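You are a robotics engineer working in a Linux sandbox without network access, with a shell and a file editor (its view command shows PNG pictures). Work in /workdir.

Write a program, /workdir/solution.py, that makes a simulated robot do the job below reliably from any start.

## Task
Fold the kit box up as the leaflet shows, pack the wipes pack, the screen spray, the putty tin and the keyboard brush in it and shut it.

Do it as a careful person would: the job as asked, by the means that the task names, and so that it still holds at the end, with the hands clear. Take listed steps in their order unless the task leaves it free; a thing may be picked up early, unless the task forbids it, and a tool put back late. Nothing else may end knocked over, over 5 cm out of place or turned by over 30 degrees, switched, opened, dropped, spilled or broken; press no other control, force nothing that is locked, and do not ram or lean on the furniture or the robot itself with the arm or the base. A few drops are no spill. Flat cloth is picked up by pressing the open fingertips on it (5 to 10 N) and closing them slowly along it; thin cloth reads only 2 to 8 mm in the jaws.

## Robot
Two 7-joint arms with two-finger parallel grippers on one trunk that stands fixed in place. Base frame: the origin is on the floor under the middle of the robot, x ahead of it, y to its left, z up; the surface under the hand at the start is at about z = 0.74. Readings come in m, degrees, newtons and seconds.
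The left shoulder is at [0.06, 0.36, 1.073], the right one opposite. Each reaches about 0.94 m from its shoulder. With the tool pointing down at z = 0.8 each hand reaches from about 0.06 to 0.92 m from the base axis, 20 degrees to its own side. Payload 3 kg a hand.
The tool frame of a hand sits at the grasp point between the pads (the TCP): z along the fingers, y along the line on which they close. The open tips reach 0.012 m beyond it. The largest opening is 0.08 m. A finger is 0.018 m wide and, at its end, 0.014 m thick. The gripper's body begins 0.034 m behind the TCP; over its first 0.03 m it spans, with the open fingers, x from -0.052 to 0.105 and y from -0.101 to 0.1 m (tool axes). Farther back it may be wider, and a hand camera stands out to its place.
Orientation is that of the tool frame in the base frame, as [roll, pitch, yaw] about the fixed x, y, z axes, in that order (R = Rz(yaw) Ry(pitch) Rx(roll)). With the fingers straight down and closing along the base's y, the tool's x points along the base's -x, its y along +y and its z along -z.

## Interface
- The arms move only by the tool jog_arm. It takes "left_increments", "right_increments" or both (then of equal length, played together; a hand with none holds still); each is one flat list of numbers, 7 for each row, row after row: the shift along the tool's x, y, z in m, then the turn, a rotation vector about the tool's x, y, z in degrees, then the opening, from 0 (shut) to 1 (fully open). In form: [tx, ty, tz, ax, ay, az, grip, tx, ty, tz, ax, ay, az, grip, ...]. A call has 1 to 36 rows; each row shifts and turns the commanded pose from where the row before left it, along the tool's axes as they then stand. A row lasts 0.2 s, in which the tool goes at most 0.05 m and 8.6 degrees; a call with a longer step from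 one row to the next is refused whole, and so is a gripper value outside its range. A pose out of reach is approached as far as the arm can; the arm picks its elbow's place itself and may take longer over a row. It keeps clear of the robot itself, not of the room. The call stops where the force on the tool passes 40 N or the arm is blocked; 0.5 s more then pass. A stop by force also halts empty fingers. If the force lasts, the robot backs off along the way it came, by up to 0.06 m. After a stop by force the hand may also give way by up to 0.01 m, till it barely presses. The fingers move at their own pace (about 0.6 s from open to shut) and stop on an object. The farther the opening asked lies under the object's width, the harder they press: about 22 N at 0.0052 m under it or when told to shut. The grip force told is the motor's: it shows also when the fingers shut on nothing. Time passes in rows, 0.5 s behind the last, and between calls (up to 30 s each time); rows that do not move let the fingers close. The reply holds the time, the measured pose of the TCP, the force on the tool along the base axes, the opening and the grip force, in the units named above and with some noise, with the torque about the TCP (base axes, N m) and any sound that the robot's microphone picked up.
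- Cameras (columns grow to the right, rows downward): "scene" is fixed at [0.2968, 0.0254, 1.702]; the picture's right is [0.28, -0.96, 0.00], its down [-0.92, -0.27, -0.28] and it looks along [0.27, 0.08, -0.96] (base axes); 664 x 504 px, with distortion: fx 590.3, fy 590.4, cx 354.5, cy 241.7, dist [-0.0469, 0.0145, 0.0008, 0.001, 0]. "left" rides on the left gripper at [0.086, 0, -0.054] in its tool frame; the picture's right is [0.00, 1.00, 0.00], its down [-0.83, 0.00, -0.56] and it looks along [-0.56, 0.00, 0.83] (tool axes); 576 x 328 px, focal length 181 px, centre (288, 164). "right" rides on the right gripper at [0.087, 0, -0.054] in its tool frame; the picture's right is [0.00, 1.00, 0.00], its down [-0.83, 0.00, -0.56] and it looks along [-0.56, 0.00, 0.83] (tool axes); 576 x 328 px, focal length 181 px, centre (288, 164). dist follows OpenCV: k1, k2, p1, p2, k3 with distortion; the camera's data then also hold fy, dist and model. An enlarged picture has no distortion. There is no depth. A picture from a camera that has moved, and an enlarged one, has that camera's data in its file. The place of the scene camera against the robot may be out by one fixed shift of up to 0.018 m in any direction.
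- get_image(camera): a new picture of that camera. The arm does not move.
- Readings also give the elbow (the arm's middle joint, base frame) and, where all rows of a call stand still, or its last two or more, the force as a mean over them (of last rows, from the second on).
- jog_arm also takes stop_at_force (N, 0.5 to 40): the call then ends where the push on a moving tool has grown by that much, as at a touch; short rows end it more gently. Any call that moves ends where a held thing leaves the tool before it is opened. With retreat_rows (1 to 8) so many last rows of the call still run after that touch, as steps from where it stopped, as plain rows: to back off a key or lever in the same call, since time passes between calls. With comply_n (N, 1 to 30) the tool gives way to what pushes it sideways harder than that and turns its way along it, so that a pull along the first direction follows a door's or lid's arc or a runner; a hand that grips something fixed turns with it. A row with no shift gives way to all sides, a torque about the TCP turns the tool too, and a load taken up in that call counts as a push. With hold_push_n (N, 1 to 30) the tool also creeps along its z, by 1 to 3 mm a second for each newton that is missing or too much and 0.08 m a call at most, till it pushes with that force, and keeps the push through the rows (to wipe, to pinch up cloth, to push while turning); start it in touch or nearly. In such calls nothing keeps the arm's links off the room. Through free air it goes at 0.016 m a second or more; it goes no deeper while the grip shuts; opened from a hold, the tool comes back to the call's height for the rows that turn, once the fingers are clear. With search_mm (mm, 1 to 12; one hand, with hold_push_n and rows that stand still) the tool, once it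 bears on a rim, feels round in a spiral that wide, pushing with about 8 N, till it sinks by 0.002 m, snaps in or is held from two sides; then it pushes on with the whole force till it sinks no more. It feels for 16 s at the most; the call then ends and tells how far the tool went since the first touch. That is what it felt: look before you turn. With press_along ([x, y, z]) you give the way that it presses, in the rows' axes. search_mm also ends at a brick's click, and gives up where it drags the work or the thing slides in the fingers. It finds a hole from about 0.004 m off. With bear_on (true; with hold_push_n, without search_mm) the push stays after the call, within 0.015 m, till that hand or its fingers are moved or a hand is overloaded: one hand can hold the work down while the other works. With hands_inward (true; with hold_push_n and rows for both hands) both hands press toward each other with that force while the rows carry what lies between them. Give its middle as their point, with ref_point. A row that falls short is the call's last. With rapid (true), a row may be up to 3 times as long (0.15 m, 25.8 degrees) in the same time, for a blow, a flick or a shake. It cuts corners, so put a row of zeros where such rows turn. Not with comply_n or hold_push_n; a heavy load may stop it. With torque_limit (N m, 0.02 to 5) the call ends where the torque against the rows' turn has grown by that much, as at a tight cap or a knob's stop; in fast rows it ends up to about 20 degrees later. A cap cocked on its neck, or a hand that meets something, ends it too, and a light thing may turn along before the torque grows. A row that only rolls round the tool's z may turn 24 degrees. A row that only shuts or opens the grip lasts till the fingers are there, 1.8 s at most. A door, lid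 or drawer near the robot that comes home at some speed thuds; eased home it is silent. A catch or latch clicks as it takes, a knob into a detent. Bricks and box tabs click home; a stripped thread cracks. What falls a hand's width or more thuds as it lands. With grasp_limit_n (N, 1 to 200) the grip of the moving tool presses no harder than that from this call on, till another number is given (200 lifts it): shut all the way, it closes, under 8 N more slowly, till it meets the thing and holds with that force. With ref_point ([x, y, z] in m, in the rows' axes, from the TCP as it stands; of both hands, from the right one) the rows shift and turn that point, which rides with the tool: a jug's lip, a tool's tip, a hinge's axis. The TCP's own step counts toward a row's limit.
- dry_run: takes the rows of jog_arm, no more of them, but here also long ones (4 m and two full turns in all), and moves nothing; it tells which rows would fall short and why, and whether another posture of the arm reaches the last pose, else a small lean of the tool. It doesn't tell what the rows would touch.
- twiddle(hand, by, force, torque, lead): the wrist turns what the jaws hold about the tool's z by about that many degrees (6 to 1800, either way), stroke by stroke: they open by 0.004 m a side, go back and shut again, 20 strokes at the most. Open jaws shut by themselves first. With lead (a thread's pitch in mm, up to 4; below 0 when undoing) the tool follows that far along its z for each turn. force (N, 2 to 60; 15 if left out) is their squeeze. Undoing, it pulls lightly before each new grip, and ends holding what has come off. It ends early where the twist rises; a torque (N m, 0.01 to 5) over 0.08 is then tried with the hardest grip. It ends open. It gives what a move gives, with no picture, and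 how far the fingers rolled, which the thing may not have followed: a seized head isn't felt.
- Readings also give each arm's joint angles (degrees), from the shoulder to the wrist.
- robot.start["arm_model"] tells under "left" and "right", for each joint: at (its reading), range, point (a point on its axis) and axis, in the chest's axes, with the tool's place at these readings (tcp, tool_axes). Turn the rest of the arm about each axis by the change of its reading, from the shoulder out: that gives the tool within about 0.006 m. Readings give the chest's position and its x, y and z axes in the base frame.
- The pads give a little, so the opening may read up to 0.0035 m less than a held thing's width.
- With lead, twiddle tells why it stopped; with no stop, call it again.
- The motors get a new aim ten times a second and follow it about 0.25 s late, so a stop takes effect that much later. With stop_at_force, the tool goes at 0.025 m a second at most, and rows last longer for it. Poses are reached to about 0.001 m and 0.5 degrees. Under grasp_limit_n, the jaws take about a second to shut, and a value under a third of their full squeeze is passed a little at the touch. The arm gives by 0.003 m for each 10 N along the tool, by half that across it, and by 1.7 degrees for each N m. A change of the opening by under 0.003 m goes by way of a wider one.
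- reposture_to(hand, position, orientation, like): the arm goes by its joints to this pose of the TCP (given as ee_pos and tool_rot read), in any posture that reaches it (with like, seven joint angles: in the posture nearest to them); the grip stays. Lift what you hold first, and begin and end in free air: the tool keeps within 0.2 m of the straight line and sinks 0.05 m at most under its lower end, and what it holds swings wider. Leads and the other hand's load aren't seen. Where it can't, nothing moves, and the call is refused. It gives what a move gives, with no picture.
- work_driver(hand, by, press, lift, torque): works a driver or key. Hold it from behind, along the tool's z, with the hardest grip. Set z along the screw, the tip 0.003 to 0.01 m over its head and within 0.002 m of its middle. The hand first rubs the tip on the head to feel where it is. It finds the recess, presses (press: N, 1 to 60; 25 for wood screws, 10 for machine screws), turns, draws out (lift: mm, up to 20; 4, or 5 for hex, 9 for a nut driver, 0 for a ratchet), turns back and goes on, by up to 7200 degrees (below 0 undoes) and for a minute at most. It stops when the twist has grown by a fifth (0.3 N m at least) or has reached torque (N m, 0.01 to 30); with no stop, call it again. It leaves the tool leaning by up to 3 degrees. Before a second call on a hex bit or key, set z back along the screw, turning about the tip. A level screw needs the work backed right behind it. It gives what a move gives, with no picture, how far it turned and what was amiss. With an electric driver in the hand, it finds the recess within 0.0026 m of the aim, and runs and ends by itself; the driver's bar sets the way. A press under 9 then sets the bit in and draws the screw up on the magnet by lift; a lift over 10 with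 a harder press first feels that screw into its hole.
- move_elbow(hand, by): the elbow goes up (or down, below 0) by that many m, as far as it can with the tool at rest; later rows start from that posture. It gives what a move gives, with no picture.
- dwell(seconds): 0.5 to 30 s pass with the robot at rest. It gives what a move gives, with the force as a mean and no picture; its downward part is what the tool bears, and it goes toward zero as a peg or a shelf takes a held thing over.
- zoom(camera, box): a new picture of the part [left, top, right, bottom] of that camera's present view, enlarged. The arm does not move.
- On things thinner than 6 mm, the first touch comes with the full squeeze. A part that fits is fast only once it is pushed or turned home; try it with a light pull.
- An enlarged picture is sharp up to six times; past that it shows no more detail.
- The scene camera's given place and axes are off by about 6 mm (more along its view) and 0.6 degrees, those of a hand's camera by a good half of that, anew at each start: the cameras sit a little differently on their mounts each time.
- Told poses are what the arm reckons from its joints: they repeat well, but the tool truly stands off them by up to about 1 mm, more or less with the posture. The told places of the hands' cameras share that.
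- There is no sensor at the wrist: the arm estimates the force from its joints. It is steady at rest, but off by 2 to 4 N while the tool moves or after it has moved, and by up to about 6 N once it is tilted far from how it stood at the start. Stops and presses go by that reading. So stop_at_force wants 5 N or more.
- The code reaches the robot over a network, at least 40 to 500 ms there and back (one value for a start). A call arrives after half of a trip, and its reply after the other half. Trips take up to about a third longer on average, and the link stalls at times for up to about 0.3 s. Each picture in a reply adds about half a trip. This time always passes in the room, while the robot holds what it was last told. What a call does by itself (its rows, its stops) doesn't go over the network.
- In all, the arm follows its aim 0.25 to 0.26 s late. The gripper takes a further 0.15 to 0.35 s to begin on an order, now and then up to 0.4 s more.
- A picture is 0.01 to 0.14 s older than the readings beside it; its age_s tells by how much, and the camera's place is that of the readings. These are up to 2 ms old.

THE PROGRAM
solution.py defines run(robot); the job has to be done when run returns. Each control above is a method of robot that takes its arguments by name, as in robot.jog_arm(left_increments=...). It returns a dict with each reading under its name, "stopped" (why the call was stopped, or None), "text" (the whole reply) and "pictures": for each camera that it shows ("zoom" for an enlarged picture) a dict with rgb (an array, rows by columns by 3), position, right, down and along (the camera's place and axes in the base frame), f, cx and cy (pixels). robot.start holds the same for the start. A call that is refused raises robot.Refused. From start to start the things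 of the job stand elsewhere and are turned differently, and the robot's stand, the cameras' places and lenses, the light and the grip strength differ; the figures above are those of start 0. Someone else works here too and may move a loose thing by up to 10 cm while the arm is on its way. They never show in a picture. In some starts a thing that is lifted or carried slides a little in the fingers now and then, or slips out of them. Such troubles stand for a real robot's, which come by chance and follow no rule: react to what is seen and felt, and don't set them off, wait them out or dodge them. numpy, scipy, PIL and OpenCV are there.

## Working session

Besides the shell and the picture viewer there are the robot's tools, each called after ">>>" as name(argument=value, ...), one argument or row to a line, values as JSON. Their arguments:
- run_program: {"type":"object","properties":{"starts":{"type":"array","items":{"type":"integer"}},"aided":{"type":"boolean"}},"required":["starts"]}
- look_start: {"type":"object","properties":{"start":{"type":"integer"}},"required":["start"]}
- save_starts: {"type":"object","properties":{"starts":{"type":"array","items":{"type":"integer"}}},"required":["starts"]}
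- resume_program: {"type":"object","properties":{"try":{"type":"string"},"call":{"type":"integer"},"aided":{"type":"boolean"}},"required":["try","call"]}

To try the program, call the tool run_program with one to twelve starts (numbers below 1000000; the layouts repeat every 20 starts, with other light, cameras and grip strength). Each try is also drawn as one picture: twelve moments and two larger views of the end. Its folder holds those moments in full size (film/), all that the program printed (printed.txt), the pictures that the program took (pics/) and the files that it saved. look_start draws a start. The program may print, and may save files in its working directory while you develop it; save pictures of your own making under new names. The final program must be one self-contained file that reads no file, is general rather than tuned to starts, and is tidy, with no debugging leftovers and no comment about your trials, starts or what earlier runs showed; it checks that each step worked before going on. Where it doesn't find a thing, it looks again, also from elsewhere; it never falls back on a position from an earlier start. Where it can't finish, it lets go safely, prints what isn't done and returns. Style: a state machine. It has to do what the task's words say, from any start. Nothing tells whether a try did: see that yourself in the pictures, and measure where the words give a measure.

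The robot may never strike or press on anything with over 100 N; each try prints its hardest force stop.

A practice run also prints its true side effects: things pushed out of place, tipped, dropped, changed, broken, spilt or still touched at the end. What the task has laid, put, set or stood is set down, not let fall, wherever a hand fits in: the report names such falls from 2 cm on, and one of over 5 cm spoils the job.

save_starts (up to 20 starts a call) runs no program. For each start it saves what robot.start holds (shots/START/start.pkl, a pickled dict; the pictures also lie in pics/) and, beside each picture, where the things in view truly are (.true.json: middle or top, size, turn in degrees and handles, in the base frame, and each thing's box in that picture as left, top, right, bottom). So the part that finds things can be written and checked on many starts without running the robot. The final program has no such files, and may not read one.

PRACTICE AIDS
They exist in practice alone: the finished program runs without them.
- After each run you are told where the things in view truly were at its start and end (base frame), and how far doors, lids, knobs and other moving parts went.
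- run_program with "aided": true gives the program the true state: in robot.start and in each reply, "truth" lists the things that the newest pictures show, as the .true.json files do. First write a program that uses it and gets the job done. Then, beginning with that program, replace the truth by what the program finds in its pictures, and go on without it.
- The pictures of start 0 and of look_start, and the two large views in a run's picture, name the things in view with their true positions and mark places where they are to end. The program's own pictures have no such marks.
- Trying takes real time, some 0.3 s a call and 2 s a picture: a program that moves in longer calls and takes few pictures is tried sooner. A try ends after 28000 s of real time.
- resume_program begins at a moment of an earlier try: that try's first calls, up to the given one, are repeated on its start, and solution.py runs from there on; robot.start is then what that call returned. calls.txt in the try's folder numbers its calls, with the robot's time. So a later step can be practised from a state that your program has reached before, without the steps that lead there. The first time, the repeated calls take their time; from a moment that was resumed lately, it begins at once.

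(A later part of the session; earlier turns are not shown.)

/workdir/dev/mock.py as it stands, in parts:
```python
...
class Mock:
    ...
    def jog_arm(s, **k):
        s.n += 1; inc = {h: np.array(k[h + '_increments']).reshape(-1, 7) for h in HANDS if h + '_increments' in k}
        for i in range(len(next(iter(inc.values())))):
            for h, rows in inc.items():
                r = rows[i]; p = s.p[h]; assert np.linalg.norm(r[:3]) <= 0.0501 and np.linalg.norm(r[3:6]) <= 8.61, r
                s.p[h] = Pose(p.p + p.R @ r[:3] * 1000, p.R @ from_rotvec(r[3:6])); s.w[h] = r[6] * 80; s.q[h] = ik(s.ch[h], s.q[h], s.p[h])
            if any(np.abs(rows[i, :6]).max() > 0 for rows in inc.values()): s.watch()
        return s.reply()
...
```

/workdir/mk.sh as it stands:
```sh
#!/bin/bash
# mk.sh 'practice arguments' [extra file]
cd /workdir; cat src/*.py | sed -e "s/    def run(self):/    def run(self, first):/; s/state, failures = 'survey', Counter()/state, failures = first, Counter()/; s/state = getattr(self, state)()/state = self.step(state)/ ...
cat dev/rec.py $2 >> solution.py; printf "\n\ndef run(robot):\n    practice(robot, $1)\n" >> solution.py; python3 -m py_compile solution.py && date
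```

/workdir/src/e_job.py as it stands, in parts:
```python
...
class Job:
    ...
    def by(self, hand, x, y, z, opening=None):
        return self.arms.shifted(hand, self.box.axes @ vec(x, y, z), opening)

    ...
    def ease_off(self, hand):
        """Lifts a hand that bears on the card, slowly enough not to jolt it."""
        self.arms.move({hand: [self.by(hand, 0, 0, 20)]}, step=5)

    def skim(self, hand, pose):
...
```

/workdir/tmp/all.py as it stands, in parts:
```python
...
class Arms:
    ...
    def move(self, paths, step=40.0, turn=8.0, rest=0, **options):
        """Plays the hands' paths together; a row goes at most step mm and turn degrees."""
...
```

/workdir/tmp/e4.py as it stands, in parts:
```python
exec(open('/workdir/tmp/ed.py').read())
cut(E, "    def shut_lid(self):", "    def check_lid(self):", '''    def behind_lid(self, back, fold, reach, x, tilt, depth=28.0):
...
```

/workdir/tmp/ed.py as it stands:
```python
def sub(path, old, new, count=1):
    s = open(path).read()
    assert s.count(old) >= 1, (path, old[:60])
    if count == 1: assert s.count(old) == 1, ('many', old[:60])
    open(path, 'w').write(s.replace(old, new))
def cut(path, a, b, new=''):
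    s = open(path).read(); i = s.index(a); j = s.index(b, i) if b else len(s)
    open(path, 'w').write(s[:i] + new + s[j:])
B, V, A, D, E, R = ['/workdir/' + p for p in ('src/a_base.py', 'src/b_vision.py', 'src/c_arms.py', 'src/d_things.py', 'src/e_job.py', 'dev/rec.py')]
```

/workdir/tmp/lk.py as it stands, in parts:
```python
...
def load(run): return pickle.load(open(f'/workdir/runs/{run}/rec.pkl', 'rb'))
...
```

```bash
cd /workdir && ls runs | tail -20; ls runs/101_start44; sed -n 229,235p runs/101_start44/calls.txt | cut -c1-400; grep -n -i "trouble\|stopped" runs/101_start44/log.txt | head; cat runs/101_start44/printed.txt | head -20; cat tmp/cl.py; cat dev/rec.py
```

```text
092_start34
093_start34
094_start34
095_start21
096_start21
097_start21
098_start21
099_start22
099_start23
099_start26
099_start32
099_start35
099_start37
100_start26
101_start40
101_start41
101_start44
101_start45
101_start47
101_start55
calls.txt
film
film.png
log.txt
pics
printed.txt
rec.pkl
solution.py
229 381.4 s jog_arm
230 384.3 s jog_arm
231 385.4 s jog_arm
232 387.8 s jog_arm
233 391.1 s jog_arm
234 393.2 s jog_arm
235 393.4 s get_image
33:   ! 231 ['stopped in row 3 (right hand): the force on the tool passed its limit at 40 N (the readings are from after the stop); the commanded pose is now the measured one']
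34:TROUBLE crease_lid_flaps a move ended early: stopped in row 3 (right hand): the force on the tool passed its limit at 40 N (the readings are from after the stop); the commanded pose is now the measured one
72:   ! 368 ["stopped in row 2 (right hand): the force on the tool changed by as much as was asked; the commanded pose now lies on the row's line, as far along as the tool got"]
80:   ! 391 ["stopped in row 2 (right hand): the force on the tool changed by as much as was asked; the commanded pose now lies on the row's line, as far along as the tool got"]
crease lid flaps: a move ended early: stopped in row 3 (right hand): the force on the tool passed its limit at 40 N (the readings are from after the stop); the commanded pose is now the measured one
TROUBLE crease_lid_flaps a move ended early: stopped in row 3 (right hand): the force on the tool passed its limit at 40 N (the readings are from after the stop); the commanded pose is now the measured one
su0 pb15 ssw15 fsw54 ffe69 sfw88 rfw106 lfw111 mr126 fbe142 slf161 clf210!(gap17) ts233 mr236 fbe241 slf254 clf257 rbw268 pt287 pt299 cp307 pt310 pt328 cp336 pt339 pt362 cp370 pt373 pt385 cp393 tts396 tw408 sl422 cl435
"""cl.py RUN a b : calls in the box frame"""
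exec(open('/workdir/tmp/lk.py').read().split("if __name__")[0])
exec(open('/workdir/dev/rec.py').read().split('def seg_gap')[0])
R = load(sys.argv[1]); a, b = (int(sys.argv[2]), int(sys.argv[3])) if len(sys.argv) > 3 else (0, 9999)
box = [mkbox(v['box']) for v in R['snaps'].values() if v['box']][0]
first = min(v['n'] for v in R['snaps'].values()); hands = HANDS[::-box.hand]; last = None
for i, (n, kw, rep) in enumerate(R['calls'], first + 1):
    for L in R['looks']:
        if L['n'] == i: box = mkbox(L['after'])
    if 'left_ee_pos' in rep and a <= i <= b and n not in ('get_image',):
        T = {}
        for t in rep.get('truth') or []:
            if t['name'] == 'kit box': T['box'] = box.local(np.array(t['centre']) * 1000).round(); T['tilt'] = t['tilt']
            elif 'now' in t and abs(t['now']) > 0.6:
                w = t['name'].split()[2:]
                if w[0] in ('left', 'right'): w[0] = 'far' if (w[0] == 'right') == (box.hand > 0) else 'near'
                T[''.join(x[0] for x in w) if t['name'] not in TN else TN[t['name']][:3]] = round(t['now'])
        o = f'{i} {n[:3]}{max(len(kw.get(h + "_increments", [])) for h in HANDS) // 7}'
        for h, k in zip(hands, 'FD'):
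            o += f" {k}{box.local(np.array(rep[h + '_ee_pos']) * 1000)}{(np.array(rep[h + '_ft_force']) @ box.axes).round()}w{rep[h + '_width'] * 1000:.0f}"
        t = ' '.join(f'{k}={v}' for k, v in sorted(T.items()))
        print(' '.join((o + ' ' + (t if t != last else '')).replace('. ', ' ').replace('.]', ']').split()).replace('[ ', '[')); last = t


# ======================================================================= practice-only recorder
import pickle, os, copy
np.set_printoptions(precision=1, suppress=True, linewidth=200)
TN = {'kit box front wall': 'front', 'kit box wall top': 'rim', 'kit box inner wall': 'inner', 'kit box back wall': 'back', 'kit box lid': 'lid', 'kit box lid flap': 'flap'}
def short(n): return ''.join(w[0] for w in n.split()) if ' ' in n else n[:2]
def seg_gap(a, b):
    t = np.linspace(0, 1, 12)[:, None]; A = a[0] + t * (a[1] - a[0]); B = b[0] + t * (b[1] - b[0])
    return np.linalg.norm(A[:, None] - B[None], axis=2).min() - a[2] - b[2]
PN = 'upper fore strut j6 wrist flange bar cam block fA fB'.split()
def gap_of(parts):
    n = len(parts) // 2
    t = np.linspace(0, 1, 12)[:, None]; P = np.array([a + t * (b - a) for a, b, r in parts]); r = np.array([p[2] for p in parts])
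    D = np.linalg.norm(P[:n, None, :, None] - P[None, n:, None], axis=-1).min((2, 3)) - r[:n, None] - r[n:]
    i, j = np.unravel_index(D.argmin(), D.shape)
    return D[i, j], PN[i], PN[j]
class Rec:
    def __init__(s, robot):
        s.r = robot; s.start = robot.start; s.Refused = robot.Refused; s.truth = []; s.n = 0; s.job = None; s.calls = []; s.gap = (999,); s.verbose = False; s.fmax = 0
    def __getattr__(s, name):
        def f(**kw):
            r = getattr(s.r, name)(**kw); s.n += 1
            if r.get('truth'): s.truth = r['truth']
            s.calls.append((name, kw, {k: v for k, v in r.items() if k != 'pictures'}))
            if 'left_ee_pos' in r and s.job:
                s.job.arms.reading = r; s.gap = min(s.gap, gap_of(s.job.arms.parts()))
                s.fmax = max(s.fmax, *[np.linalg.norm(r[h + '_ft_force']) for h in HANDS])
            ex = [l[:170] for l in r['text'].split('\n') if any(k in l for k in ('heard', 'out of reach', 'stopped in', 'left the'))]
            if ex: say('   !', s.n, ex)
            if s.verbose and name == 'jog_arm': s.job.log('     .')
            return r
        return f
LINES = []
def say(*a): LINES.append(' '.join(map(str, a)))
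def plain(o):
    if isinstance(o, tuple) and hasattr(o, '_fields'): return ('NT', type(o).__name__, [plain(v) for v in o])
    if isinstance(o, dict): return {k: plain(v) for k, v in o.items()}
    if isinstance(o, (list, tuple)): return type(o)(plain(v) for v in o)
    return o
def rich(o):
    if isinstance(o, tuple) and len(o) == 3 and isinstance(o[0], str) and o[0] == 'NT': return globals()[o[1]](*[rich(v) for v in o[2]])
    if isinstance(o, dict): return {k: rich(v) for k, v in o.items()}
    if isinstance(o, (list, tuple)): return type(o)(rich(v) for v in o)
    return o
class DevJob(Job):
    def __init__(s, robot):
        rec = Rec(robot); super().__init__(rec); rec.job = s; s.looks = []; s.snaps = {}; s.views = []; s.trail = []
    def true_state(s):
        out = {}
        for t in s.robot.truth:
            n = t['name']
            if n == 'kit box': out['pose'] = (np.array(t['centre']) * 1000, t['yaw'], t['tilt'])
            elif 'now' in t:
                if n in TN: out[TN[n]] = t['now']
                else:
                    w = n.split()[2:]; far = (w[0] == 'right') == (s.box.hand > 0)
                    out[('far ' if far else 'near ') + ' '.join(w[1:]).replace('side', 'wall').replace('lid wing', 'wing')] = t['now']
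        return out
    def log(s, tag):
        a = s.arms; out = f"{tag} #{s.robot.n} t={a.reading['t']:.0f}"
        if s.box is None: return say(out)
        for h, k in ((s.front_hand, 'F'), (s.lid_hand, 'D')):
            out += f" {k}{np.round(s.box.local(a.pose(h).p))}{np.round(np.array(a.reading[h + '_ft_force']) @ s.box.axes)}w{a.opening(h):.0f}"
        out = out.replace('. ', ' ').replace('.]', ']').replace('  ', ' ').replace('  ', ' ').replace('[ ', '[')
        T = s.true_state(); p = T.pop('pose', None)
        say(out, ' '.join(f'{short(n)}={v:.0f}' for n, v in sorted(T.items()) if abs(v) > 0.6), f'box{s.box.local(p[0])} tilt{p[2]}' if p else '')
    def view(s, camera):
        v = super().view(camera); x = (camera, {k: w for k, w in vars(v).items() if k in ('told', 'focal', 'centre', 'dist')}, np.uint8(np.clip(v.raw, 0, 255)), v.free > 0.5, s.true_state() if s.box else None)
        s.seen = getattr(s, 'seen', []) + [x]; s.views.append((s.robot.n, x, s.robot.truth))
        return v
    def note_things(s, views, *a):
        seen = super().note_things(views, *a); T = {t['name']: t for t in s.robot.truth}
        say(f'  things #{s.robot.n}', *[f"{short(n)}{s.box.local(s.spots[n].p)[:2].round()}" + (f"e{(s.spots[n].p[:2] - np.array(T[n]['centre'][:2]) * 1000).round()}" if n in T else '') for n in seen]); return seen
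    def look(s, *a, **k):
        before = s.box; s.seen = s.seen[-2:] if 'views' in k or len(a) > 1 else []
        try: return super().look(*a, **k)
        finally:
            T = {}
            for x in s.seen: T.update(x[4])
            p = T.pop('pose', None)
            s.looks.append(dict(n=s.robot.n, before=vars(before), after=vars(s.box), args=(a[:1], {}), seen=s.seen, cams={n: vars(c).copy() for n, c in s.cameras.items()}))
            say(f"  look #{s.robot.n} sh{LAST[0].share:.2f}/{LAST[0].count} at {s.box.x:.0f},{s.box.y:.0f},{s.box.yaw:.0f}", f"err{-s.box.local(p[0])[:2]} {wrap(s.box.yaw - p[1], 180):.1f}" if p else '',
                  ' '.join(f"{short(n)}={v:.0f}" + (f"/{T[n]:.0f}" if n in T else '') for n, v in s.box.folds.items() if (abs(v) > 0.6 or abs(T.get(n, 0)) > 2) and not (v == 90 and abs(T.get(n, 90) - 90) < 3)))
    def snap(s, state):
        key = state if state not in s.snaps else f'{state}@{s.robot.n}'
        s.snaps[key] = dict(n=s.robot.n, box=s.box and dict(vars(s.box)), cameras={n: dict(vars(c)) for n, c in s.cameras.items()}, aim={h: tuple(p) for h, p in s.arms.aim.items()},
                            carrying=s.arms.carrying, clicks=s.arms.clicks, extra=plain({k: v for k, v in vars(s).items() if k in KEEP}))
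    def step(s, state):
        if state == s.stop or s.fails >= s.tries: return 'done'
        s.snap(state); s.robot.gap = (999,); s.robot.fmax = 0; n0 = s.robot.n; mark = ''
        try: return getattr(s, state)()
        except Trouble as t:
            say('TROUBLE', state, t); s.log('   at'); s.fails += 1; mark = '!'
            if s.fails >= s.tries: return 'done'
            raise
        finally:
            g = s.robot.gap; sw = [round(s.arms.chains[h].elbow_circle(s.arms.chains[h].forward(s.arms.angles(h))[1])[0]) for h in HANDS]
            say(f"== {state} #{n0}-{s.robot.n} t={s.arms.reading['t']:.0f} gap {g[0]:.0f}{g[1:]} fmax {s.robot.fmax:.0f} sw{sw}")
            s.trail.append(short(state.replace('_', ' ')) + f'{n0}' + mark + (f'(gap{g[0]:.0f})' if g[0] < 20 else '') + (f'(f{s.robot.fmax:.0f})' if s.robot.fmax > 38 else ''))
    def save(s):
        pickle.dump(dict(snaps=s.snaps, calls=s.robot.calls, looks=s.looks, views=s.views, start={k: v for k, v in s.robot.start.items() if k != 'pictures'}), open('rec.pkl', 'wb'))
        open('log.txt', 'w').write('\n'.join(LINES) + '\n')
    def restore(s, folder, state):
        v = pickle.load(open(f'/workdir/runs/{folder}/rec.pkl', 'rb'))['snaps'][state]; b = v['box']
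        s.box = Box(b['x'], b['y'], b['yaw'], b['hand'], b['folds']); s.robot.n = v['n']
        for n, c in v['cameras'].items(): vars(s.cameras[n]).update(c)
        s.arms.aim = {h: Pose(*p) for h, p in v['aim'].items()}; vars(s).update(rich(v['extra'])); s.arms.carrying = v.get('carrying', False); s.arms.clicks = v.get('clicks', 0)
KEEP = ('front_hand', 'lid_hand', 'table', 'spots', 'packed', 'holding', 'farthest', 'load', 'held', 'facing', 'cleared', 'troubled')
LAST = [None]; _fit = fit_box
def fit_box(*a, **k):
    LAST[0] = _fit(*a, **k); return LAST[0]
def practice(robot, resume=None, state='survey', stop=None, tries=1, verbose=False, cls=None, loud=False, then=None):
    if resume and 'arm_model' not in robot.start:
        robot.start['arm_model'] = pickle.load(open(f'/workdir/runs/{resume}/rec.pkl', 'rb'))['start']['arm_model']
    job = (cls or DevJob)(robot); job.robot.verbose = verbose; job.stop = stop; job.tries = tries; job.fails = 0
    if resume: job.restore(resume, state)
    try: job.run(then or state.split('@')[0])
    finally:
        job.snap('end'); job.save()
        print('\n'.join(l for l in LINES if loud or l.startswith('TROUBLE'))); print(' '.join(job.trail))
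    return job
```

```bash
cd /workdir && grep -n "== crease" runs/099_start23/log.txt runs/101_start4*/log.txt runs/101_start55/log.txt; python3 - <<'E'
import pickle, numpy as np
for run,c in (('101_start44',231),):
    R=pickle.load(open(f'/workdir/runs/{run}/rec.pkl','rb'))
    for i in (c-1,c,c+1):
        n,kw,rep=R['calls'][i-1]
        print(i,n,{k:np.round(v,4).tolist()[:28] for k,v in kw.items()})
        print(rep['text'][:1500])
E
```

```text
runs/099_start23/log.txt:40:== crease_lid_flaps #228-249 t=439 gap 19('block', 'block') fmax 30 sw[62, 60]
runs/099_start23/log.txt:54:== crease_lid_flaps #285-296 t=500 gap 92('block', 'block') fmax 27 sw[75, 55]
runs/101_start40/log.txt:36:== crease_lid_flaps #227-247 t=404 gap 16('block', 'block') fmax 26 sw[67, 60]
runs/101_start40/log.txt:48:== crease_lid_flaps #272-284 t=447 gap 91('block', 'block') fmax 28 sw[76, 58]
runs/101_start41/log.txt:34:== crease_lid_flaps #211-234 t=411 gap 18('block', 'block') fmax 28 sw[65, 58]
runs/101_start44/log.txt:36:== crease_lid_flaps #210-231 t=385 gap 17('block', 'block') fmax 29 sw[64, 62]
runs/101_start44/log.txt:48:== crease_lid_flaps #257-268 t=428 gap 92('block', 'block') fmax 32 sw[72, 61]
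runs/101_start45/log.txt:36:== crease_lid_flaps #217-240 t=376 gap 18('block', 'block') fmax 30 sw[62, 57]
runs/101_start47/log.txt:36:== crease_lid_flaps #245-269 t=473 gap 17('block', 'block') fmax 30 sw[66, 62]
runs/101_start55/log.txt:34:== crease_lid_flaps #211-234 t=376 gap 17('block', 'block') fmax 30 sw[61, 56]
230 jog_arm {'left_increments': [0.0012, 0.0, -0.0097, -0.0, 0.0, 0.0, 0.5, 0.0012, -0.0, -0.0097, -0.0, 0.0, 0.0, 0.5, 0.0053, -0.0, -0.0061, -0.0, 0.0, 0.0, 0.5, 0.0053, -0.0, -0.0061, 0.0, 0.0, 0.0, 0.5]}
t: 384.3
left_ee_pos: [0.5062, 0.2025, 0.8116]
left_tool_rot: [-179.8, 15.0, 91.5]
left_ft_force: [0.2, 1.4, 1.1]
left_wrist_torque: [-0.01, -0.16, -0.07]
left_width: 0.04
left_grasp_force: 0.2
left_joint angles: [-67.2, 68.1, 72.1, 137.4, -79.3, 48.6, -27.1]
left_elbow: [0.2492, 0.609, 1.1671]
right_ee_pos: [0.5151, 0.0161, 0.755]
right_tool_rot: [-179.9, 0.2, -89.3]
right_ft_force: [6.4, -4.7, 25.1]
right_wrist_torque: [-0.03, 0.67, -0.06]
right_width: 0.0601
right_grasp_force: 0.0
right_joint angles: [-20.7, 72.1, 64.6, 109.9, -80.1, 60.5, -8.3]
right_elbow: [0.378, -0.4009, 1.136]
left joints allow a turn about the tool's z of: [180.0, -220.0]
chest position: [-0.0004, -0.0002, 1.0728]
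chest axes: [[1.0, 0.0, 0.0003], [0.0, 1.0, 0.0001], [-0.0003, -0.0001, 1.0]]
231 jog_arm {'right_increments': [-0.0, 0.0, -0.005, 0.0, 0.0, 0.0, 0.75, -0.0, 0.0, -0.005, 0.0, 0.0, 0.0, 0.75, -0.0, 0.0, -0.005, 0.0, 0.0, 0.0, 0.75, -0.0, 0.0, -0.005, 0.0, 0.0, 0.0, 0.75]}
t: 385.4
left_ee_pos: [0.5065, 0.2023, 0.8112]
left_tool_rot: [-179.7, 15.0, 91.6]
left_ft_force: [-0.5, 1.7, 1.1]
left_wrist_torque: [-0.11, -0.19, -0.04]
left_width: 0.04
left_grasp_force: 0.1
left_joint angles: [-67.2, 68.2, 72.1, 137.3, -79.3, 48.7, -27.1]
left_elbow: [0.2501, 0.6093, 1.1669]
right_ee_pos: [0.5144, 0.0159, 0.7555]
right_tool_rot: [179.8, 0.1, -89.2]
right_ft_force: [0.4, -0.4, 0.5]
right_wrist_torque: [-0.11, 0.08, 0.04]
right_width: 0.0603
right_grasp_force: 0.0
right_joint angles: [-20.8, 72.2, 64.8, 109.8, -79.9, 60.8, -8.4]
right_elbow: [0.378, -0.4009, 1.136]
right joints allow a turn about the tool's z of: [130.0, -200.0]
chest position: [0.0, 0.0, 1.0729]
chest axes: [[1.0, 0.0, -0.0001], [0.0, 1.0, 0.0], [0.0001, 0.0, 1.0]]
stops so far: 1, the hardest at 40 N
stopped in row 3 (right hand): the force on the tool passed its limit at 40 N (the readings are from after the stop); the commanded pose is now the measured one
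232 jog_arm {'left_increments': [-0.0038, -0.0, -0.014, 0.0, 0.0, 0.0, 0.5, -0.0038, -0.0, -0.014, 0.0, 0.0, 0.0, 0.5, -0.0038, -0.0, -0.014, 0.0, 0.0, 0.0, 0.5, -0.0038, -0.0, -0.014, 0.0, 0.0, 0.0, 0.5]}
t: 387.8
left_ee_pos: [0.5066, 0.2022, 0.9421]
left_tool_rot: [-179.7, 15.0, 91.6]
left_ft_force: [-0.5, 0.5, 1.5]
left_wrist_torque: [0.07, -0.12, -0.13]
left_width: 0.04
left_grasp_force: 0.1
left_joint angles: [-76.1, 64.8, 92.6, 139.3, -62.8, 59.9, -31.0]
left_elbow: [0.208, 0.6159, 1.2109]
right_ee_pos: [0.5144, 0.0159, 0.7555]
right_tool_rot: [179.9, 0.1, -89.1]
right_ft_force: [1.1, 1.8, 0.4]
right_wrist_torque: [-0.32, 0.2, -0.01]
right_width: 0.0603
right_grasp_force: 0.1
right_joint angles: [-20.8, 72.2, 64.8, 109.9, -79.9, 60.8, -8.5]
right_elbow: [0.378, -0.4009, 1.136]
left joints allow a turn about the tool's z of: [180.0, -200.0]
chest position: [-0.0002, 0.0001, 1.0729]
chest axes: [[1.0, 0.0, 0.0001], [0.0, 1.0, -0.0001], [-0.0001, 0.0001, 1.0]]
stops so far: 1, the hardest at 40 N
```

```bash
cd /workdir && cat > solution.py <<'E'
import numpy as np
def run(robot):
    print(robot.start['right_ee_pos'], robot.start['right_ft_force'])
    for k in range(8):
        r = robot.jog_arm(right_increments=[0,0,-0.0015,0,0,0,0.75, 0,0,0,0,0,0,0.75])
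        print(k, r['right_ee_pos'], r['right_ft_force'], r['right_wrist_torque'], r['stopped'])
E
```

```text
(no output)
```

>>> resume_program(
  try="101_start44",
  call=230,
)

```text
start 44: the program ran to its end; ended at 393 s after 8 calls; force stops 0; side effects: kit box lid is still touched; picture: runs/102_start44/film.png
truly, at the start (base frame, m): kit box middle [0.556, -0.033, 0.741], turned 25.0 degrees; wipes pack middle [0.774, 0.111, 0.75], turned 108.0 degrees; kit box inside top [0.556, -0.031, 0.743], turned 25.0 degrees; screen spray middle [0.63, 0.227, 0.75], turned -128.0 degrees; putty tin middle [0.828, -0.188, 0.75], turned -162.0 degrees; keyboard brush middle [0.752, -0.04, 0.749], turned 124.0 degrees; kit box left front ear middle [0.509, -0.176, 0.741], turned to -0.0 degrees (shut 90.0, open 0.0); kit box inner wall middle [0.626, -0.181, 0.741], turned to 0.0 degrees (shut 90.0, open 0.0); kit box wall top middle [0.614, -0.156, 0.741], turned to -0.0 degrees (shut 90.0, open 0.0); kit box front wall middle [0.602, -0.131, 0.741], turned to -0.0 degrees (shut 90.0, open 0.0); kit box left side middle [0.462, -0.076, 0.741], turned to 0.0 degrees (shut 90.0, open 0.0); kit box right lid wing middle [0.55, 0.202, 0.741], turned to 0.0 degrees (shut 90.0, open 0.0); kit box right back ear middle [0.604, 0.109, 0.741], turned to 0.0 degrees (shut 90.0, open 0.0); kit box right front ear middle [0.697, -0.089, 0.741], turned to -0.0 degrees (shut 90.0, open 0.0); kit box lid middle [0.467, 0.16, 0.741], turned to -0.0 degrees (shut 90.0, open 0.0); kit box back wall middle [0.51, 0.066, 0.741], turned to -0.0 degrees (shut 90.0, open 0.0)
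truly, at the end (base frame, m): kit box middle [0.513, -0.134, 0.741], turned 0.0 degrees; wipes pack middle [0.774, 0.111, 0.75], turned 108.0 degrees; kit box inside top [0.513, -0.132, 0.743], turned 0.0 degrees; screen spray middle [0.63, 0.227, 0.75], turned -128.0 degrees; putty tin middle [0.828, -0.188, 0.75], turned -162.0 degrees; keyboard brush middle [0.752, -0.04, 0.749], turned 124.0 degrees; kit box back wall middle [0.512, -0.025, 0.741], turned to -0.0 degrees (shut 90.0, open 0.0); kit box lid middle [0.511, 0.078, 0.741], turned to 0.0 degrees (shut 90.0, open 0.0); kit box lid flap middle [0.511, 0.154, 0.761], turned to 98.1 degrees (shut 90.0, open 0.0); kit box left back ear middle [0.461, -0.053, 0.766], turned to 87.6 degrees (shut 90.0, open 0.0); kit box right back ear middle [0.564, -0.053, 0.766], turned to 89.7 degrees (shut 90.0, open 0.0); kit box right lid wing middle [0.585, 0.082, 0.76], turned to 92.2 degrees (shut 90.0, open 0.0); kit box left lid wing middle [0.424, 0.081, 0.755], turned to 45.9 degrees (shut 90.0, open 0.0); kit box left side middle [0.434, -0.135, 0.766], turned to 89.1 degrees (shut 90.0, open 0.0); kit box right side middle [0.593, -0.133, 0.766], turned to 89.1 degrees (shut 90.0, open 0.0); kit box inner wall middle [0.514, -0.211, 0.767], turned to 93.6 degrees (shut 90.0, open 0.0)
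truly, parts that move: kit box left front ear turns from 90 (shut) to 0 (open) degrees: -0 at the start, -24.5 to 137.8 on the way, 89.6 at the end; kit box inner wall turns from 90 (shut) to 0 (open) degrees: 0 at the start, 0 to 110.4 on the way, 93.6 at the end; kit box wall top turns from 90 (shut) to 0 (open) degrees: -0 at the start, -0 to 97.1 on the way, 85.5 at the end; kit box front wall turns from 90 (shut) to 0 (open) degrees: -0 at the start, -0 to 90.5 on the way, 89.4 at the end; kit box left side turns from 90 (shut) to 0 (open) degrees: 0 at the start, -0.1 to 146.7 on the way, 89.1 at the end; kit box right lid wing turns from 90 (shut) to 0 (open) degrees: 0 at the start, -0.1 to 172 on the way, 92.2 at the end; kit box right back ear turns from 90 (shut) to 0 (open) degrees: 0 at the start, -44.1 to 172 on the way, 89.7 at the end; kit box right front ear turns from 90 (shut) to 0 (open) degrees: -0 at the start, -43.6 to 139.3 on the way, 89.6 at the end
[0.5147, 0.0159, 0.7548] [6.4, -4.7, 25.1]
0 [0.5146, 0.0159, 0.7549] [6.1, -3.4, 20.5] [0.01, 0.6, -0.04] None
1 [0.5146, 0.016, 0.7549] [6.6, -2.5, 18.4] [0.02, 0.59, -0.07] None
2 [0.5141, 0.0163, 0.7549] [6.1, -0.3, 14.8] [-0.15, 0.54, -0.11] None
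3 [0.513, 0.0164, 0.7551] [6.1, -0.5, 13.5] [0.02, 0.58, -0.04] None
4 [0.5125, 0.0163, 0.7552] [5.2, 1.8, 10.9] [0.02, 0.56, -0.06] None
5 [0.5121, 0.0159, 0.7553] [4.6, 0.2, 7.5] [0.24, 0.52, -0.05] None
6 [0.5121, 0.0159, 0.7553] [3.3, -1.0, 5.7] [0.13, 0.48, -0.07] None
7 [0.5109, 0.016, 0.7553] [3.1, -0.1, 0.2] [0.24, 0.51, -0.01] None
```

```bash
cd /workdir && cat > solution.py <<'E'
import numpy as np
def run(robot):
    print(robot.start['right_ee_pos'], robot.start['right_ft_force'])
    r = robot.jog_arm(right_increments=[0,0,-0.005,0,0,0,0.75]*4)
    print(r['right_ee_pos'], r['right_ft_force'], r['right_wrist_torque'], r['stopped'])
    r = robot.jog_arm(right_increments=[0,0,-0.005,0,0,0,0.75]*4)
    print(r['right_ee_pos'], r['right_ft_force'], r['right_wrist_torque'], r['stopped'])
E
python3 tmp/cl.py 099_start23 236 250; python3 tmp/cl.py 101_start40 234 248;  python3 tmp/cl.py 101_start41 222 232
```

```text
236 jog2 F[0 149.5 14.2][-4 -8 28]w60 D[1.1 334.6 112 ][-2 -1 -1]w80 box=[1 -0 2] fbe=88 fla=20 flw=16 fs=90 inn=91 nbe=90 nlw=12 ns=90 tilt=0
237 jog7 F[0.1 149.6 14.2][-3 -7 28]w60 D[82.8 258.6 27.2][-3 0 1]w80
238 jog3 F[0.1 149.7 14.2][-3 -7 28]w60 D[82.5 259.3 19.2][-5 1 4]w80
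239 jog21 F[-0.7 150.7 14.3][-3 -5 27]w60 D[8.2 259.8 23.1][4 -2 14]w80 box=[3 1 2] fbe=88 fla=20 flw=172 fs=90 inn=91 nbe=90 nlw=12 ns=90 tilt=0
240 jog11 F[-0.6 150.7 14.3][-3 -5 27]w60 D[69.3 259.5 75.7][-3 -0 0]w80 box=[3 1 2] fbe=88 fla=20 flw=93 fs=90 inn=91 nbe=90 nlw=12 ns=90 tilt=0
241 jog9 F[-0.5 150.8 14.3][-4 -5 28]w60 D[-83.6 259.7 26.6][-2 -1 1]w80
242 jog3 F[-0.5 150.8 14.3][-3 -4 27]w60 D[-83.3 259.1 19.2][-2 0 6]w80 box=[3 1 2] fbe=88 fla=20 flw=93 fs=90 inn=91 nbe=90 nlw=12 ns=89 tilt=0
243 jog16 F[4.6 149.6 14.5][7 -4 25]w60 D[-29.6 258.9 45.5][-9 -3 4]w80 box=[4 -0 2] fbe=88 fla=20 flw=93 fs=90 inn=91 nbe=90 nlw=92 ns=89 tilt=0
244 jog9 F[4.6 149.9 14.5][7 -3 24]w60 D[-67.8 259.3 75.8][-3 -1 -0]w80 box=[4 -0 2] fbe=88 fla=20 flw=93 fs=90 inn=91 nbe=90 nlw=47 ns=89 tilt=0
245 jog7 F[4.5 149.9 14.5][6 -3 25]w60 D[0.8 347.6 22.8][-3 0 1]w40
246 jog3 F[4.4 149.9 14.5][6 -4 26]w60 D[1.1 348.4 14.8][-3 -0 1]w40
247 jog36 F[4.2 149.9 14.5][6 -4 25]w60 D[1 271.5 18.6][-4 7 16]w40 box=[4 -0 2] fbe=88 fla=172 flw=93 fs=90 inn=91 nbe=90 nlw=47 ns=89 tilt=0
248 jog11 F[4.2 150.2 14.4][6 -3 25]w60 D[0.8 337.9 70.9][-3 -0 -1]w40 box=[4 -0 2] fbe=88 fla=98 flw=93 fs=90 inn=91 nbe=90 nlw=47 ns=89 tilt=0
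249 jog1 F[3.6 150.5 14.9][-0 0 1]w60 D[0.9 337.6 70.7][-3 1 -0]w40 box=[3 -0 2] fbe=88 fla=98 flw=93 fs=90 inn=91 nbe=90 nlw=47 ns=89 tilt=0
250 jog9 F[3.5 150.5 14.9][0 0 0]w60 D[0.9 337 201.4][-1 0 -2]w40
234 jog3 F[0.8 151.3 14.8][-5 -8 24]w60 D[0.8 334.5 111.1][-1 -0 1]w80 box=[3 1 1] fbe=88 fla=20 flw=16 fs=89 inn=97 nbe=90 nlw=10 ns=89 tilt=0
235 jog7 F[0.8 151.4 14.8][-4 -6 23]w60 D[81.6 259.2 27.9][-1 0 2]w80 box=[3 1 2] fbe=88 fla=20 flw=16 fs=89 inn=97 nbe=90 nlw=10 ns=89 tilt=0
236 jog3 F[0.9 151.4 14.8][-5 -7 23]w60 D[82.1 259.6 20.3][-1 0 4]w80
237 jog21 F[-0.5 152.5 14.7][-6 -6 24]w60 D[5.9 258.9 23.6][-1 1 11]w80 box=[4 2 2] fbe=88 fla=20 flw=172 fs=89 inn=97 nbe=90 nlw=10 ns=89 tilt=0
238 jog11 F[-0.4 152.7 14.7][-6 -5 24]w60 D[68.2 258.9 77.6][-1 0 1]w80 box=[4 3 2] fbe=88 fla=20 flw=92 fs=89 inn=97 nbe=90 nlw=10 ns=89 tilt=0
239 jog9 F[-0.3 152.8 14.7][-9 -4 24]w60 D[-83.5 258.6 28.5][-1 -1 2]w80
240 jog3 F[-0.3 152.8 14.7][-9 -5 24]w60 D[-84 258.4 20.3][-0 -1 2]w80
241 jog16 F[6.1 151.2 14.8][5 -2 22]w60 D[-30 257.9 47 ][-6 2 4]w80 box=[4 1 2] fbe=88 fla=20 flw=92 fs=89 inn=97 nbe=90 nlw=88 ns=89 tilt=0
242 jog9 F[5.8 151.5 14.8][7 -1 20]w60 D[-69.1 259 77.5][1 -0 -0]w80 box=[5 1 2] fbe=88 fla=20 flw=92 fs=89 inn=97 nbe=90 nlw=44 ns=89 tilt=0
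243 jog7 F[5.7 151.5 14.8][5 -1 22]w60 D[-0.2 347.6 23.5][-1 1 3]w40
244 jog3 F[5.7 151.5 14.8][5 -1 22]w60 D[-0.7 347.3 15.8][-0 0 2]w40
245 jog36 F[4.9 151.1 14.7][3 -4 23]w60 D[-0.6 270.9 18.9][-2 4 10]w40 box=[4 0 2] fbe=88 fla=172 flw=92 fs=89 inn=97 nbe=90 nlw=44 ns=89 tilt=0
246 jog11 F[4.9 151.2 14.7][4 -3 22]w60 D[-0.9 337.1 71.7][-1 -1 0]w40 box=[4 0 2] fbe=88 fla=98 flw=92 fs=89 inn=97 nbe=90 nlw=44 ns=89 tilt=0
247 jog4 F[4.2 151.3 15.4][-3 -1 -0]w60 D[-0.7 337 71.5][-2 0 0]w40 box=[4 1 2] fbe=88 fla=98 flw=92 fs=89 inn=97 nbe=90 nlw=44 ns=89 tilt=0
248 jog9 F[4.3 151.2 15.4][-1 1 -2]w60 D[-1.1 336.3 202.5][0 1 0]w40 box=[4 1 1] fbe=88 fla=98 flw=92 fs=89 inn=97 nbe=90 nlw=44 ns=89 tilt=0
222 jog11 F[-0.9 151.9 14.5][-5 -4 25]w60 D[67.9 260.1 76.8][-1 1 -3]w80 box=[1 1 2] fbe=90 fla=19 flw=93 fs=89 inn=92 nbe=90 nlw=13 ns=89 tilt=0
223 jog9 F[-0.8 152 14.5][-4 -5 26]w60 D[-82.1 260 28.4][-1 1 -1]w80
224 jog3 F[-0.7 152 14.5][-4 -4 26]w60 D[-83.1 259.6 19.7][-1 2 0]w80
225 jog16 F[4.8 150.5 14.7][3 -2 22]w60 D[-30.3 259.4 45.6][-7 2 -0]w80 box=[1 -1 2] fbe=90 fla=19 flw=93 fs=89 inn=92 nbe=90 nlw=90 ns=89 tilt=0
226 jog9 F[4.8 150.6 14.6][4 -5 23]w60 D[-69.5 260 76.6][0 1 -1]w80 box=[1 -1 2] fbe=90 fla=19 flw=93 fs=89 inn=92 nbe=90 nlw=46 ns=89 tilt=0
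227 jog7 F[4.7 150.6 14.7][4 -3 23]w60 D[-0.9 348.8 23.6][-1 1 -0]w40
228 jog3 F[4.7 150.6 14.7][4 -2 22]w60 D[-0.1 348.6 15.2][-2 2 0]w40
229 jog36 F[4.5 150.7 14.6][4 -3 22]w60 D[-0.4 271.7 18.5][-4 4 10]w40 box=[1 -1 2] fbe=90 fla=172 flw=93 fs=89 inn=92 nbe=90 nlw=46 ns=89 tilt=0
230 jog11 F[4.5 150.7 14.6][5 -3 23]w60 D[-1.2 338.1 71.4][-1 1 -2]w40 box=[1 -1 2] fbe=90 fla=98 flw=93 fs=89 inn=92 nbe=90 nlw=46 ns=89 tilt=0
231 jog4 F[-0.7 150 22.9][-0 1 -1]w60 D[-0.9 337.8 71.2][-1 -0 -2]w40 box=[-1 -1 2] fbe=90 fla=98 flw=93 fs=89 inn=92 nbe=90 nlw=46 ns=89 tilt=0
232 jog5 F[-0.4 150.8 111.2][1 0 -1]w60 D[-0.1 338 121.8][-1 1 -1]w40 box=[-1 -1 2] fbe=90 fla=98 flw=93 fs=89 nbe=90 nlw=46 ns=89 rim=87 tilt=0
```

>>> resume_program(
  try="101_start44",
  call=230,
)

```text
start 44: the program ran to its end; ended at 387 s after 2 calls; force stops 0; side effects: none; picture: runs/103_start44/film.png
truly, at the start (base frame, m): kit box middle [0.556, -0.033, 0.741], turned 25.0 degrees; wipes pack middle [0.774, 0.111, 0.75], turned 108.0 degrees; kit box inside top [0.556, -0.031, 0.743], turned 25.0 degrees; screen spray middle [0.63, 0.227, 0.75], turned -128.0 degrees; putty tin middle [0.828, -0.188, 0.75], turned -162.0 degrees; keyboard brush middle [0.752, -0.04, 0.749], turned 124.0 degrees; kit box left front ear middle [0.509, -0.176, 0.741], turned to -0.0 degrees (shut 90.0, open 0.0); kit box inner wall middle [0.626, -0.181, 0.741], turned to 0.0 degrees (shut 90.0, open 0.0); kit box wall top middle [0.614, -0.156, 0.741], turned to -0.0 degrees (shut 90.0, open 0.0); kit box front wall middle [0.602, -0.131, 0.741], turned to -0.0 degrees (shut 90.0, open 0.0); kit box left side middle [0.462, -0.076, 0.741], turned to 0.0 degrees (shut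 90.0, open 0.0); kit box right lid wing middle [0.55, 0.202, 0.741], turned to 0.0 degrees (shut 90.0, open 0.0); kit box right back ear middle [0.604, 0.109, 0.741], turned to 0.0 degrees (shut 90.0, open 0.0); kit box right front ear middle [0.697, -0.089, 0.741], turned to -0.0 degrees (shut 90.0, open 0.0); kit box lid middle [0.467, 0.16, 0.741], turned to -0.0 degrees (shut 90.0, open 0.0); kit box back wall middle [0.51, 0.066, 0.741], turned to -0.0 degrees (shut 90.0, open 0.0)
truly, at the end (base frame, m): kit box middle [0.514, -0.134, 0.741], turned 0.0 degrees; wipes pack middle [0.774, 0.111, 0.75], turned 108.0 degrees; kit box inside top [0.514, -0.132, 0.743], turned 0.0 degrees; screen spray middle [0.63, 0.227, 0.75], turned -128.0 degrees; putty tin middle [0.828, -0.188, 0.75], turned -162.0 degrees; keyboard brush middle [0.752, -0.04, 0.749], turned 124.0 degrees; kit box back wall middle [0.513, -0.025, 0.741], turned to -0.0 degrees (shut 90.0, open 0.0); kit box lid flap middle [0.511, 0.154, 0.761], turned to 98.1 degrees (shut 90.0, open 0.0); kit box lid middle [0.512, 0.078, 0.741], turned to 0.0 degrees (shut 90.0, open 0.0); kit box left back ear middle [0.461, -0.053, 0.766], turned to 87.6 degrees (shut 90.0, open 0.0); kit box right back ear middle [0.565, -0.053, 0.766], turned to 89.7 degrees (shut 90.0, open 0.0); kit box right lid wing middle [0.586, 0.082, 0.76], turned to 92.2 degrees (shut 90.0, open 0.0); kit box left lid wing middle [0.424, 0.081, 0.755], turned to 45.9 degrees (shut 90.0, open 0.0); kit box left side middle [0.434, -0.135, 0.766], turned to 89.1 degrees (shut 90.0, open 0.0); kit box right side middle [0.593, -0.133, 0.766], turned to 89.1 degrees (shut 90.0, open 0.0); kit box inner wall middle [0.514,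 -0.211, 0.767], turned to 93.6 degrees (shut 90.0, open 0.0)
truly, parts that move: kit box left front ear turns from 90 (shut) to 0 (open) degrees: -0 at the start, -0 to -0 on the way, -0 at the end; kit box inner wall turns from 90 (shut) to 0 (open) degrees: 0 at the start, 0 to 93.6 on the way, 93.6 at the end; kit box wall top turns from 90 (shut) to 0 (open) degrees: -0 at the start, -0 to -0 on the way, -0 at the end; kit box front wall turns from 90 (shut) to 0 (open) degrees: -0 at the start, -0 to -0 on the way, -0 at the end; kit box left side turns from 90 (shut) to 0 (open) degrees: 0 at the start, 0 to 89.1 on the way, 89.1 at the end; kit box right lid wing turns from 90 (shut) to 0 (open) degrees: 0 at the start, 0 to 92.2 on the way, 92.2 at the end; kit box right back ear turns from 90 (shut) to 0 (open) degrees: 0 at the start, 0 to 89.7 on the way, 89.7 at the end; kit box right front ear turns from 90 (shut) to 0 (open) degrees: -0 at the start, -0 to -0 on the way, -0 at the end
[0.5147, 0.0159, 0.7548] [6.4, -4.7, 25.1]
[0.5102, 0.0156, 0.7634] [1.4, -1.2, -1.5] [0.14, 0.38, 0.09] None
[0.5106, 0.0157, 0.7829] [1.6, 0.2, -0.2] [-0.25, 0.28, -0.14] None
```

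```bash
cd /workdir && cat > solution.py <<'E'
import numpy as np
def run(robot):
    g = 0.75
    def mv(*rows):
        return robot.jog_arm(right_increments=[v for r in rows for v in (*r, 0, 0, 0, g)])
    r = mv(*[(0,0,-0.005)]*4)
    print(r['stopped'])
    r = mv((0,0,-0.003),(0,0,0))
    top = np.array(r['right_ee_pos'])
    for k in range(16):
        dz = r['right_ee_pos'][2] - 0.7552
        d = np.array(r['right_ee_pos']) - top
        r = mv((0,0,dz),*[(0,0,0.003)]*4,(0,0,0))
        f0 = r['right_ft_force']
        side = 0.005 if k % 2 else -0.005
        r = mv((0,side/2,0),(0,side/2,0),*[(0,0,0)]*10)
        f1 = r['right_ft_force']
        r = mv(*[(0,0,-0.005)]*4)
        print(k, f0, f1, r['right_ee_pos'], r['stopped'])
        r = mv((0,0,-0.004),(0,0,0))
E
```

```text
(no output)
```

>>> resume_program(
  try="101_start44",
  call=230,
)

```text
start 44: the program ran to its end; ended at 504 s after 66 calls; force stops 0; side effects: none; picture: runs/104_start44/film.png
truly, at the start (base frame, m): kit box middle [0.556, -0.033, 0.741], turned 25.0 degrees; wipes pack middle [0.774, 0.111, 0.75], turned 108.0 degrees; kit box inside top [0.556, -0.031, 0.743], turned 25.0 degrees; screen spray middle [0.63, 0.227, 0.75], turned -128.0 degrees; putty tin middle [0.828, -0.188, 0.75], turned -162.0 degrees; keyboard brush middle [0.752, -0.04, 0.749], turned 124.0 degrees; kit box left front ear middle [0.509, -0.176, 0.741], turned to -0.0 degrees (shut 90.0, open 0.0); kit box inner wall middle [0.626, -0.181, 0.741], turned to 0.0 degrees (shut 90.0, open 0.0); kit box wall top middle [0.614, -0.156, 0.741], turned to -0.0 degrees (shut 90.0, open 0.0); kit box front wall middle [0.602, -0.131, 0.741], turned to -0.0 degrees (shut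 90.0, open 0.0); kit box left side middle [0.462, -0.076, 0.741], turned to 0.0 degrees (shut 90.0, open 0.0); kit box right lid wing middle [0.55, 0.202, 0.741], turned to 0.0 degrees (shut 90.0, open 0.0); kit box right back ear middle [0.604, 0.109, 0.741], turned to 0.0 degrees (shut 90.0, open 0.0); kit box right front ear middle [0.697, -0.089, 0.741], turned to -0.0 degrees (shut 90.0, open 0.0); kit box lid middle [0.467, 0.16, 0.741], turned to -0.0 degrees (shut 90.0, open 0.0); kit box back wall middle [0.51, 0.066, 0.741], turned to -0.0 degrees (shut 90.0, open 0.0)
truly, at the end (base frame, m): kit box middle [0.523, -0.118, 0.742], turned 1.0 degrees; wipes pack middle [0.774, 0.111, 0.75], turned 108.0 degrees; kit box inside top [0.523, -0.116, 0.743], turned 1.0 degrees; screen spray middle [0.63, 0.227, 0.75], turned -128.0 degrees; putty tin middle [0.828, -0.188, 0.75], turned -162.0 degrees; keyboard brush middle [0.752, -0.04, 0.749], turned 124.0 degrees; kit box back wall middle [0.52, -0.009, 0.741], turned to -0.0 degrees (shut 90.0, open 0.0); kit box lid flap middle [0.517, 0.17, 0.761], turned to 98.0 degrees (shut 90.0, open 0.0); kit box left back ear middle [0.469, -0.037, 0.766], turned to 87.6 degrees (shut 90.0, open 0.0); kit box right back ear middle [0.573, -0.036, 0.766], turned to 89.6 degrees (shut 90.0, open 0.0); kit box lid middle [0.518, 0.094, 0.741], turned to 0.0 degrees (shut 90.0, open 0.0); kit box left lid wing middle [0.43, 0.096, 0.755], turned to 45.7 degrees (shut 90.0, open 0.0); kit box right lid wing middle [0.592, 0.099, 0.76], turned to 92.1 degrees (shut 90.0, open 0.0); kit box left side middle [0.443, -0.12, 0.766], turned to 89.0 degrees (shut 90.0, open 0.0); kit box right side middle [0.602, -0.116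, 0.766], turned to 89.0 degrees (shut 90.0, open 0.0); kit box inner wall middle [0.524, -0.195, 0.767], turned to 93.6 degrees (shut 90.0, open 0.0)
truly, parts that move: kit box left front ear turns from 90 (shut) to 0 (open) degrees: -0 at the start, -0 to -0 on the way, -0 at the end; kit box inner wall turns from 90 (shut) to 0 (open) degrees: 0 at the start, 0 to 93.6 on the way, 93.6 at the end; kit box wall top turns from 90 (shut) to 0 (open) degrees: -0 at the start, -0 to -0 on the way, -0 at the end; kit box front wall turns from 90 (shut) to 0 (open) degrees: -0 at the start, -0 to -0 on the way, -0 at the end; kit box left side turns from 90 (shut) to 0 (open) degrees: 0 at the start, 0 to 89.1 on the way, 89 at the end; kit box right lid wing turns from 90 (shut) to 0 (open) degrees: 0 at the start, 0 to 92.2 on the way, 92.1 at the end; kit box right back ear turns from 90 (shut) to 0 (open) degrees: 0 at the start, 0 to 89.7 on the way, 89.6 at the end; kit box right front ear turns from 90 (shut) to 0 (open) degrees: -0 at the start, -0 to -0 on the way, -0 at the end
None
0 [-4.8, -3.3, 27.3] [-6.9, -3.5, 29.0] [0.5158, 0.0156, 0.7636] None
1 [-4.2, -9.7, 29.2] [8.2, -4.2, 26.6] [0.5107, 0.0157, 0.7635] None
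2 [-3.9, -6.4, 26.2] [-8.6, -4.4, 27.7] [0.5158, 0.0154, 0.7631] None
3 [-3.3, -7.0, 29.8] [8.7, -1.1, 27.2] [0.5103, 0.0154, 0.7631] None
4 [-3.3, -6.9, 30.1] [-8.3, -4.4, 28.8] [0.5153, 0.0152, 0.7634] None
5 [-4.0, -8.3, 27.0] [9.2, -5.8, 25.1] [0.5108, 0.015, 0.7638] None
6 [-4.3, -7.7, 27.5] [-9.1, -2.7, 28.6] [0.5151, 0.0155, 0.7624] None
7 [-3.1, -8.0, 29.7] [8.7, -3.3, 27.3] [0.5109, 0.0155, 0.7627] None
8 [-2.2, -8.2, 28.4] [-7.3, -2.4, 26.9] [0.5155, 0.0154, 0.7637] None
9 [-3.3, -7.2, 27.3] [9.4, -2.8, 23.6] [0.5107, 0.0157, 0.7626] None
10 [-0.8, -8.4, 29.7] [-7.8, -3.7, 29.4] [0.5155, 0.0152, 0.7631] None
11 [-6.0, -8.4, 27.5] [8.0, -3.9, 24.6] [0.5111, 0.0157, 0.7627] None
12 [-4.2, -6.3, 26.1] [-7.9, -3.0, 26.3] [0.5159, 0.0151, 0.7634] None
13 [-2.8, -7.5, 29.1] [11.1, -2.5, 27.1] [0.5103, 0.0147, 0.7632] None
14 [0.3, -6.2, 26.8] [-8.8, -4.5, 28.6] [0.5157, 0.0157, 0.7633] None
15 [-3.2, -8.8, 27.1] [8.6, -3.5, 27.3] [0.5105, 0.0149, 0.7631] None
```

```bash
cd /workdir && python3 - <<'E'
exec(open('/workdir/tmp/ed.py').read())
sub(E, '''        """Lifts a hand that bears on the card, slowly enough not to jolt it."""
        self.arms.move({hand: [self.by(hand, 0, 0, 20)]}, step=5)
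''', '''        """Slowly lifts a hand that bears on the card, and goes on if it is jolted as the tips come free."""
        path = [self.by(hand, 0, 0, 20)]
        try:
            self.arms.move({hand: path}, step=5)
        except Trouble:
            self.arms.move({hand: path}, step=5)
''')
E
./mk.sh "tries=4"
```

```text
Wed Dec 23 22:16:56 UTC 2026
```

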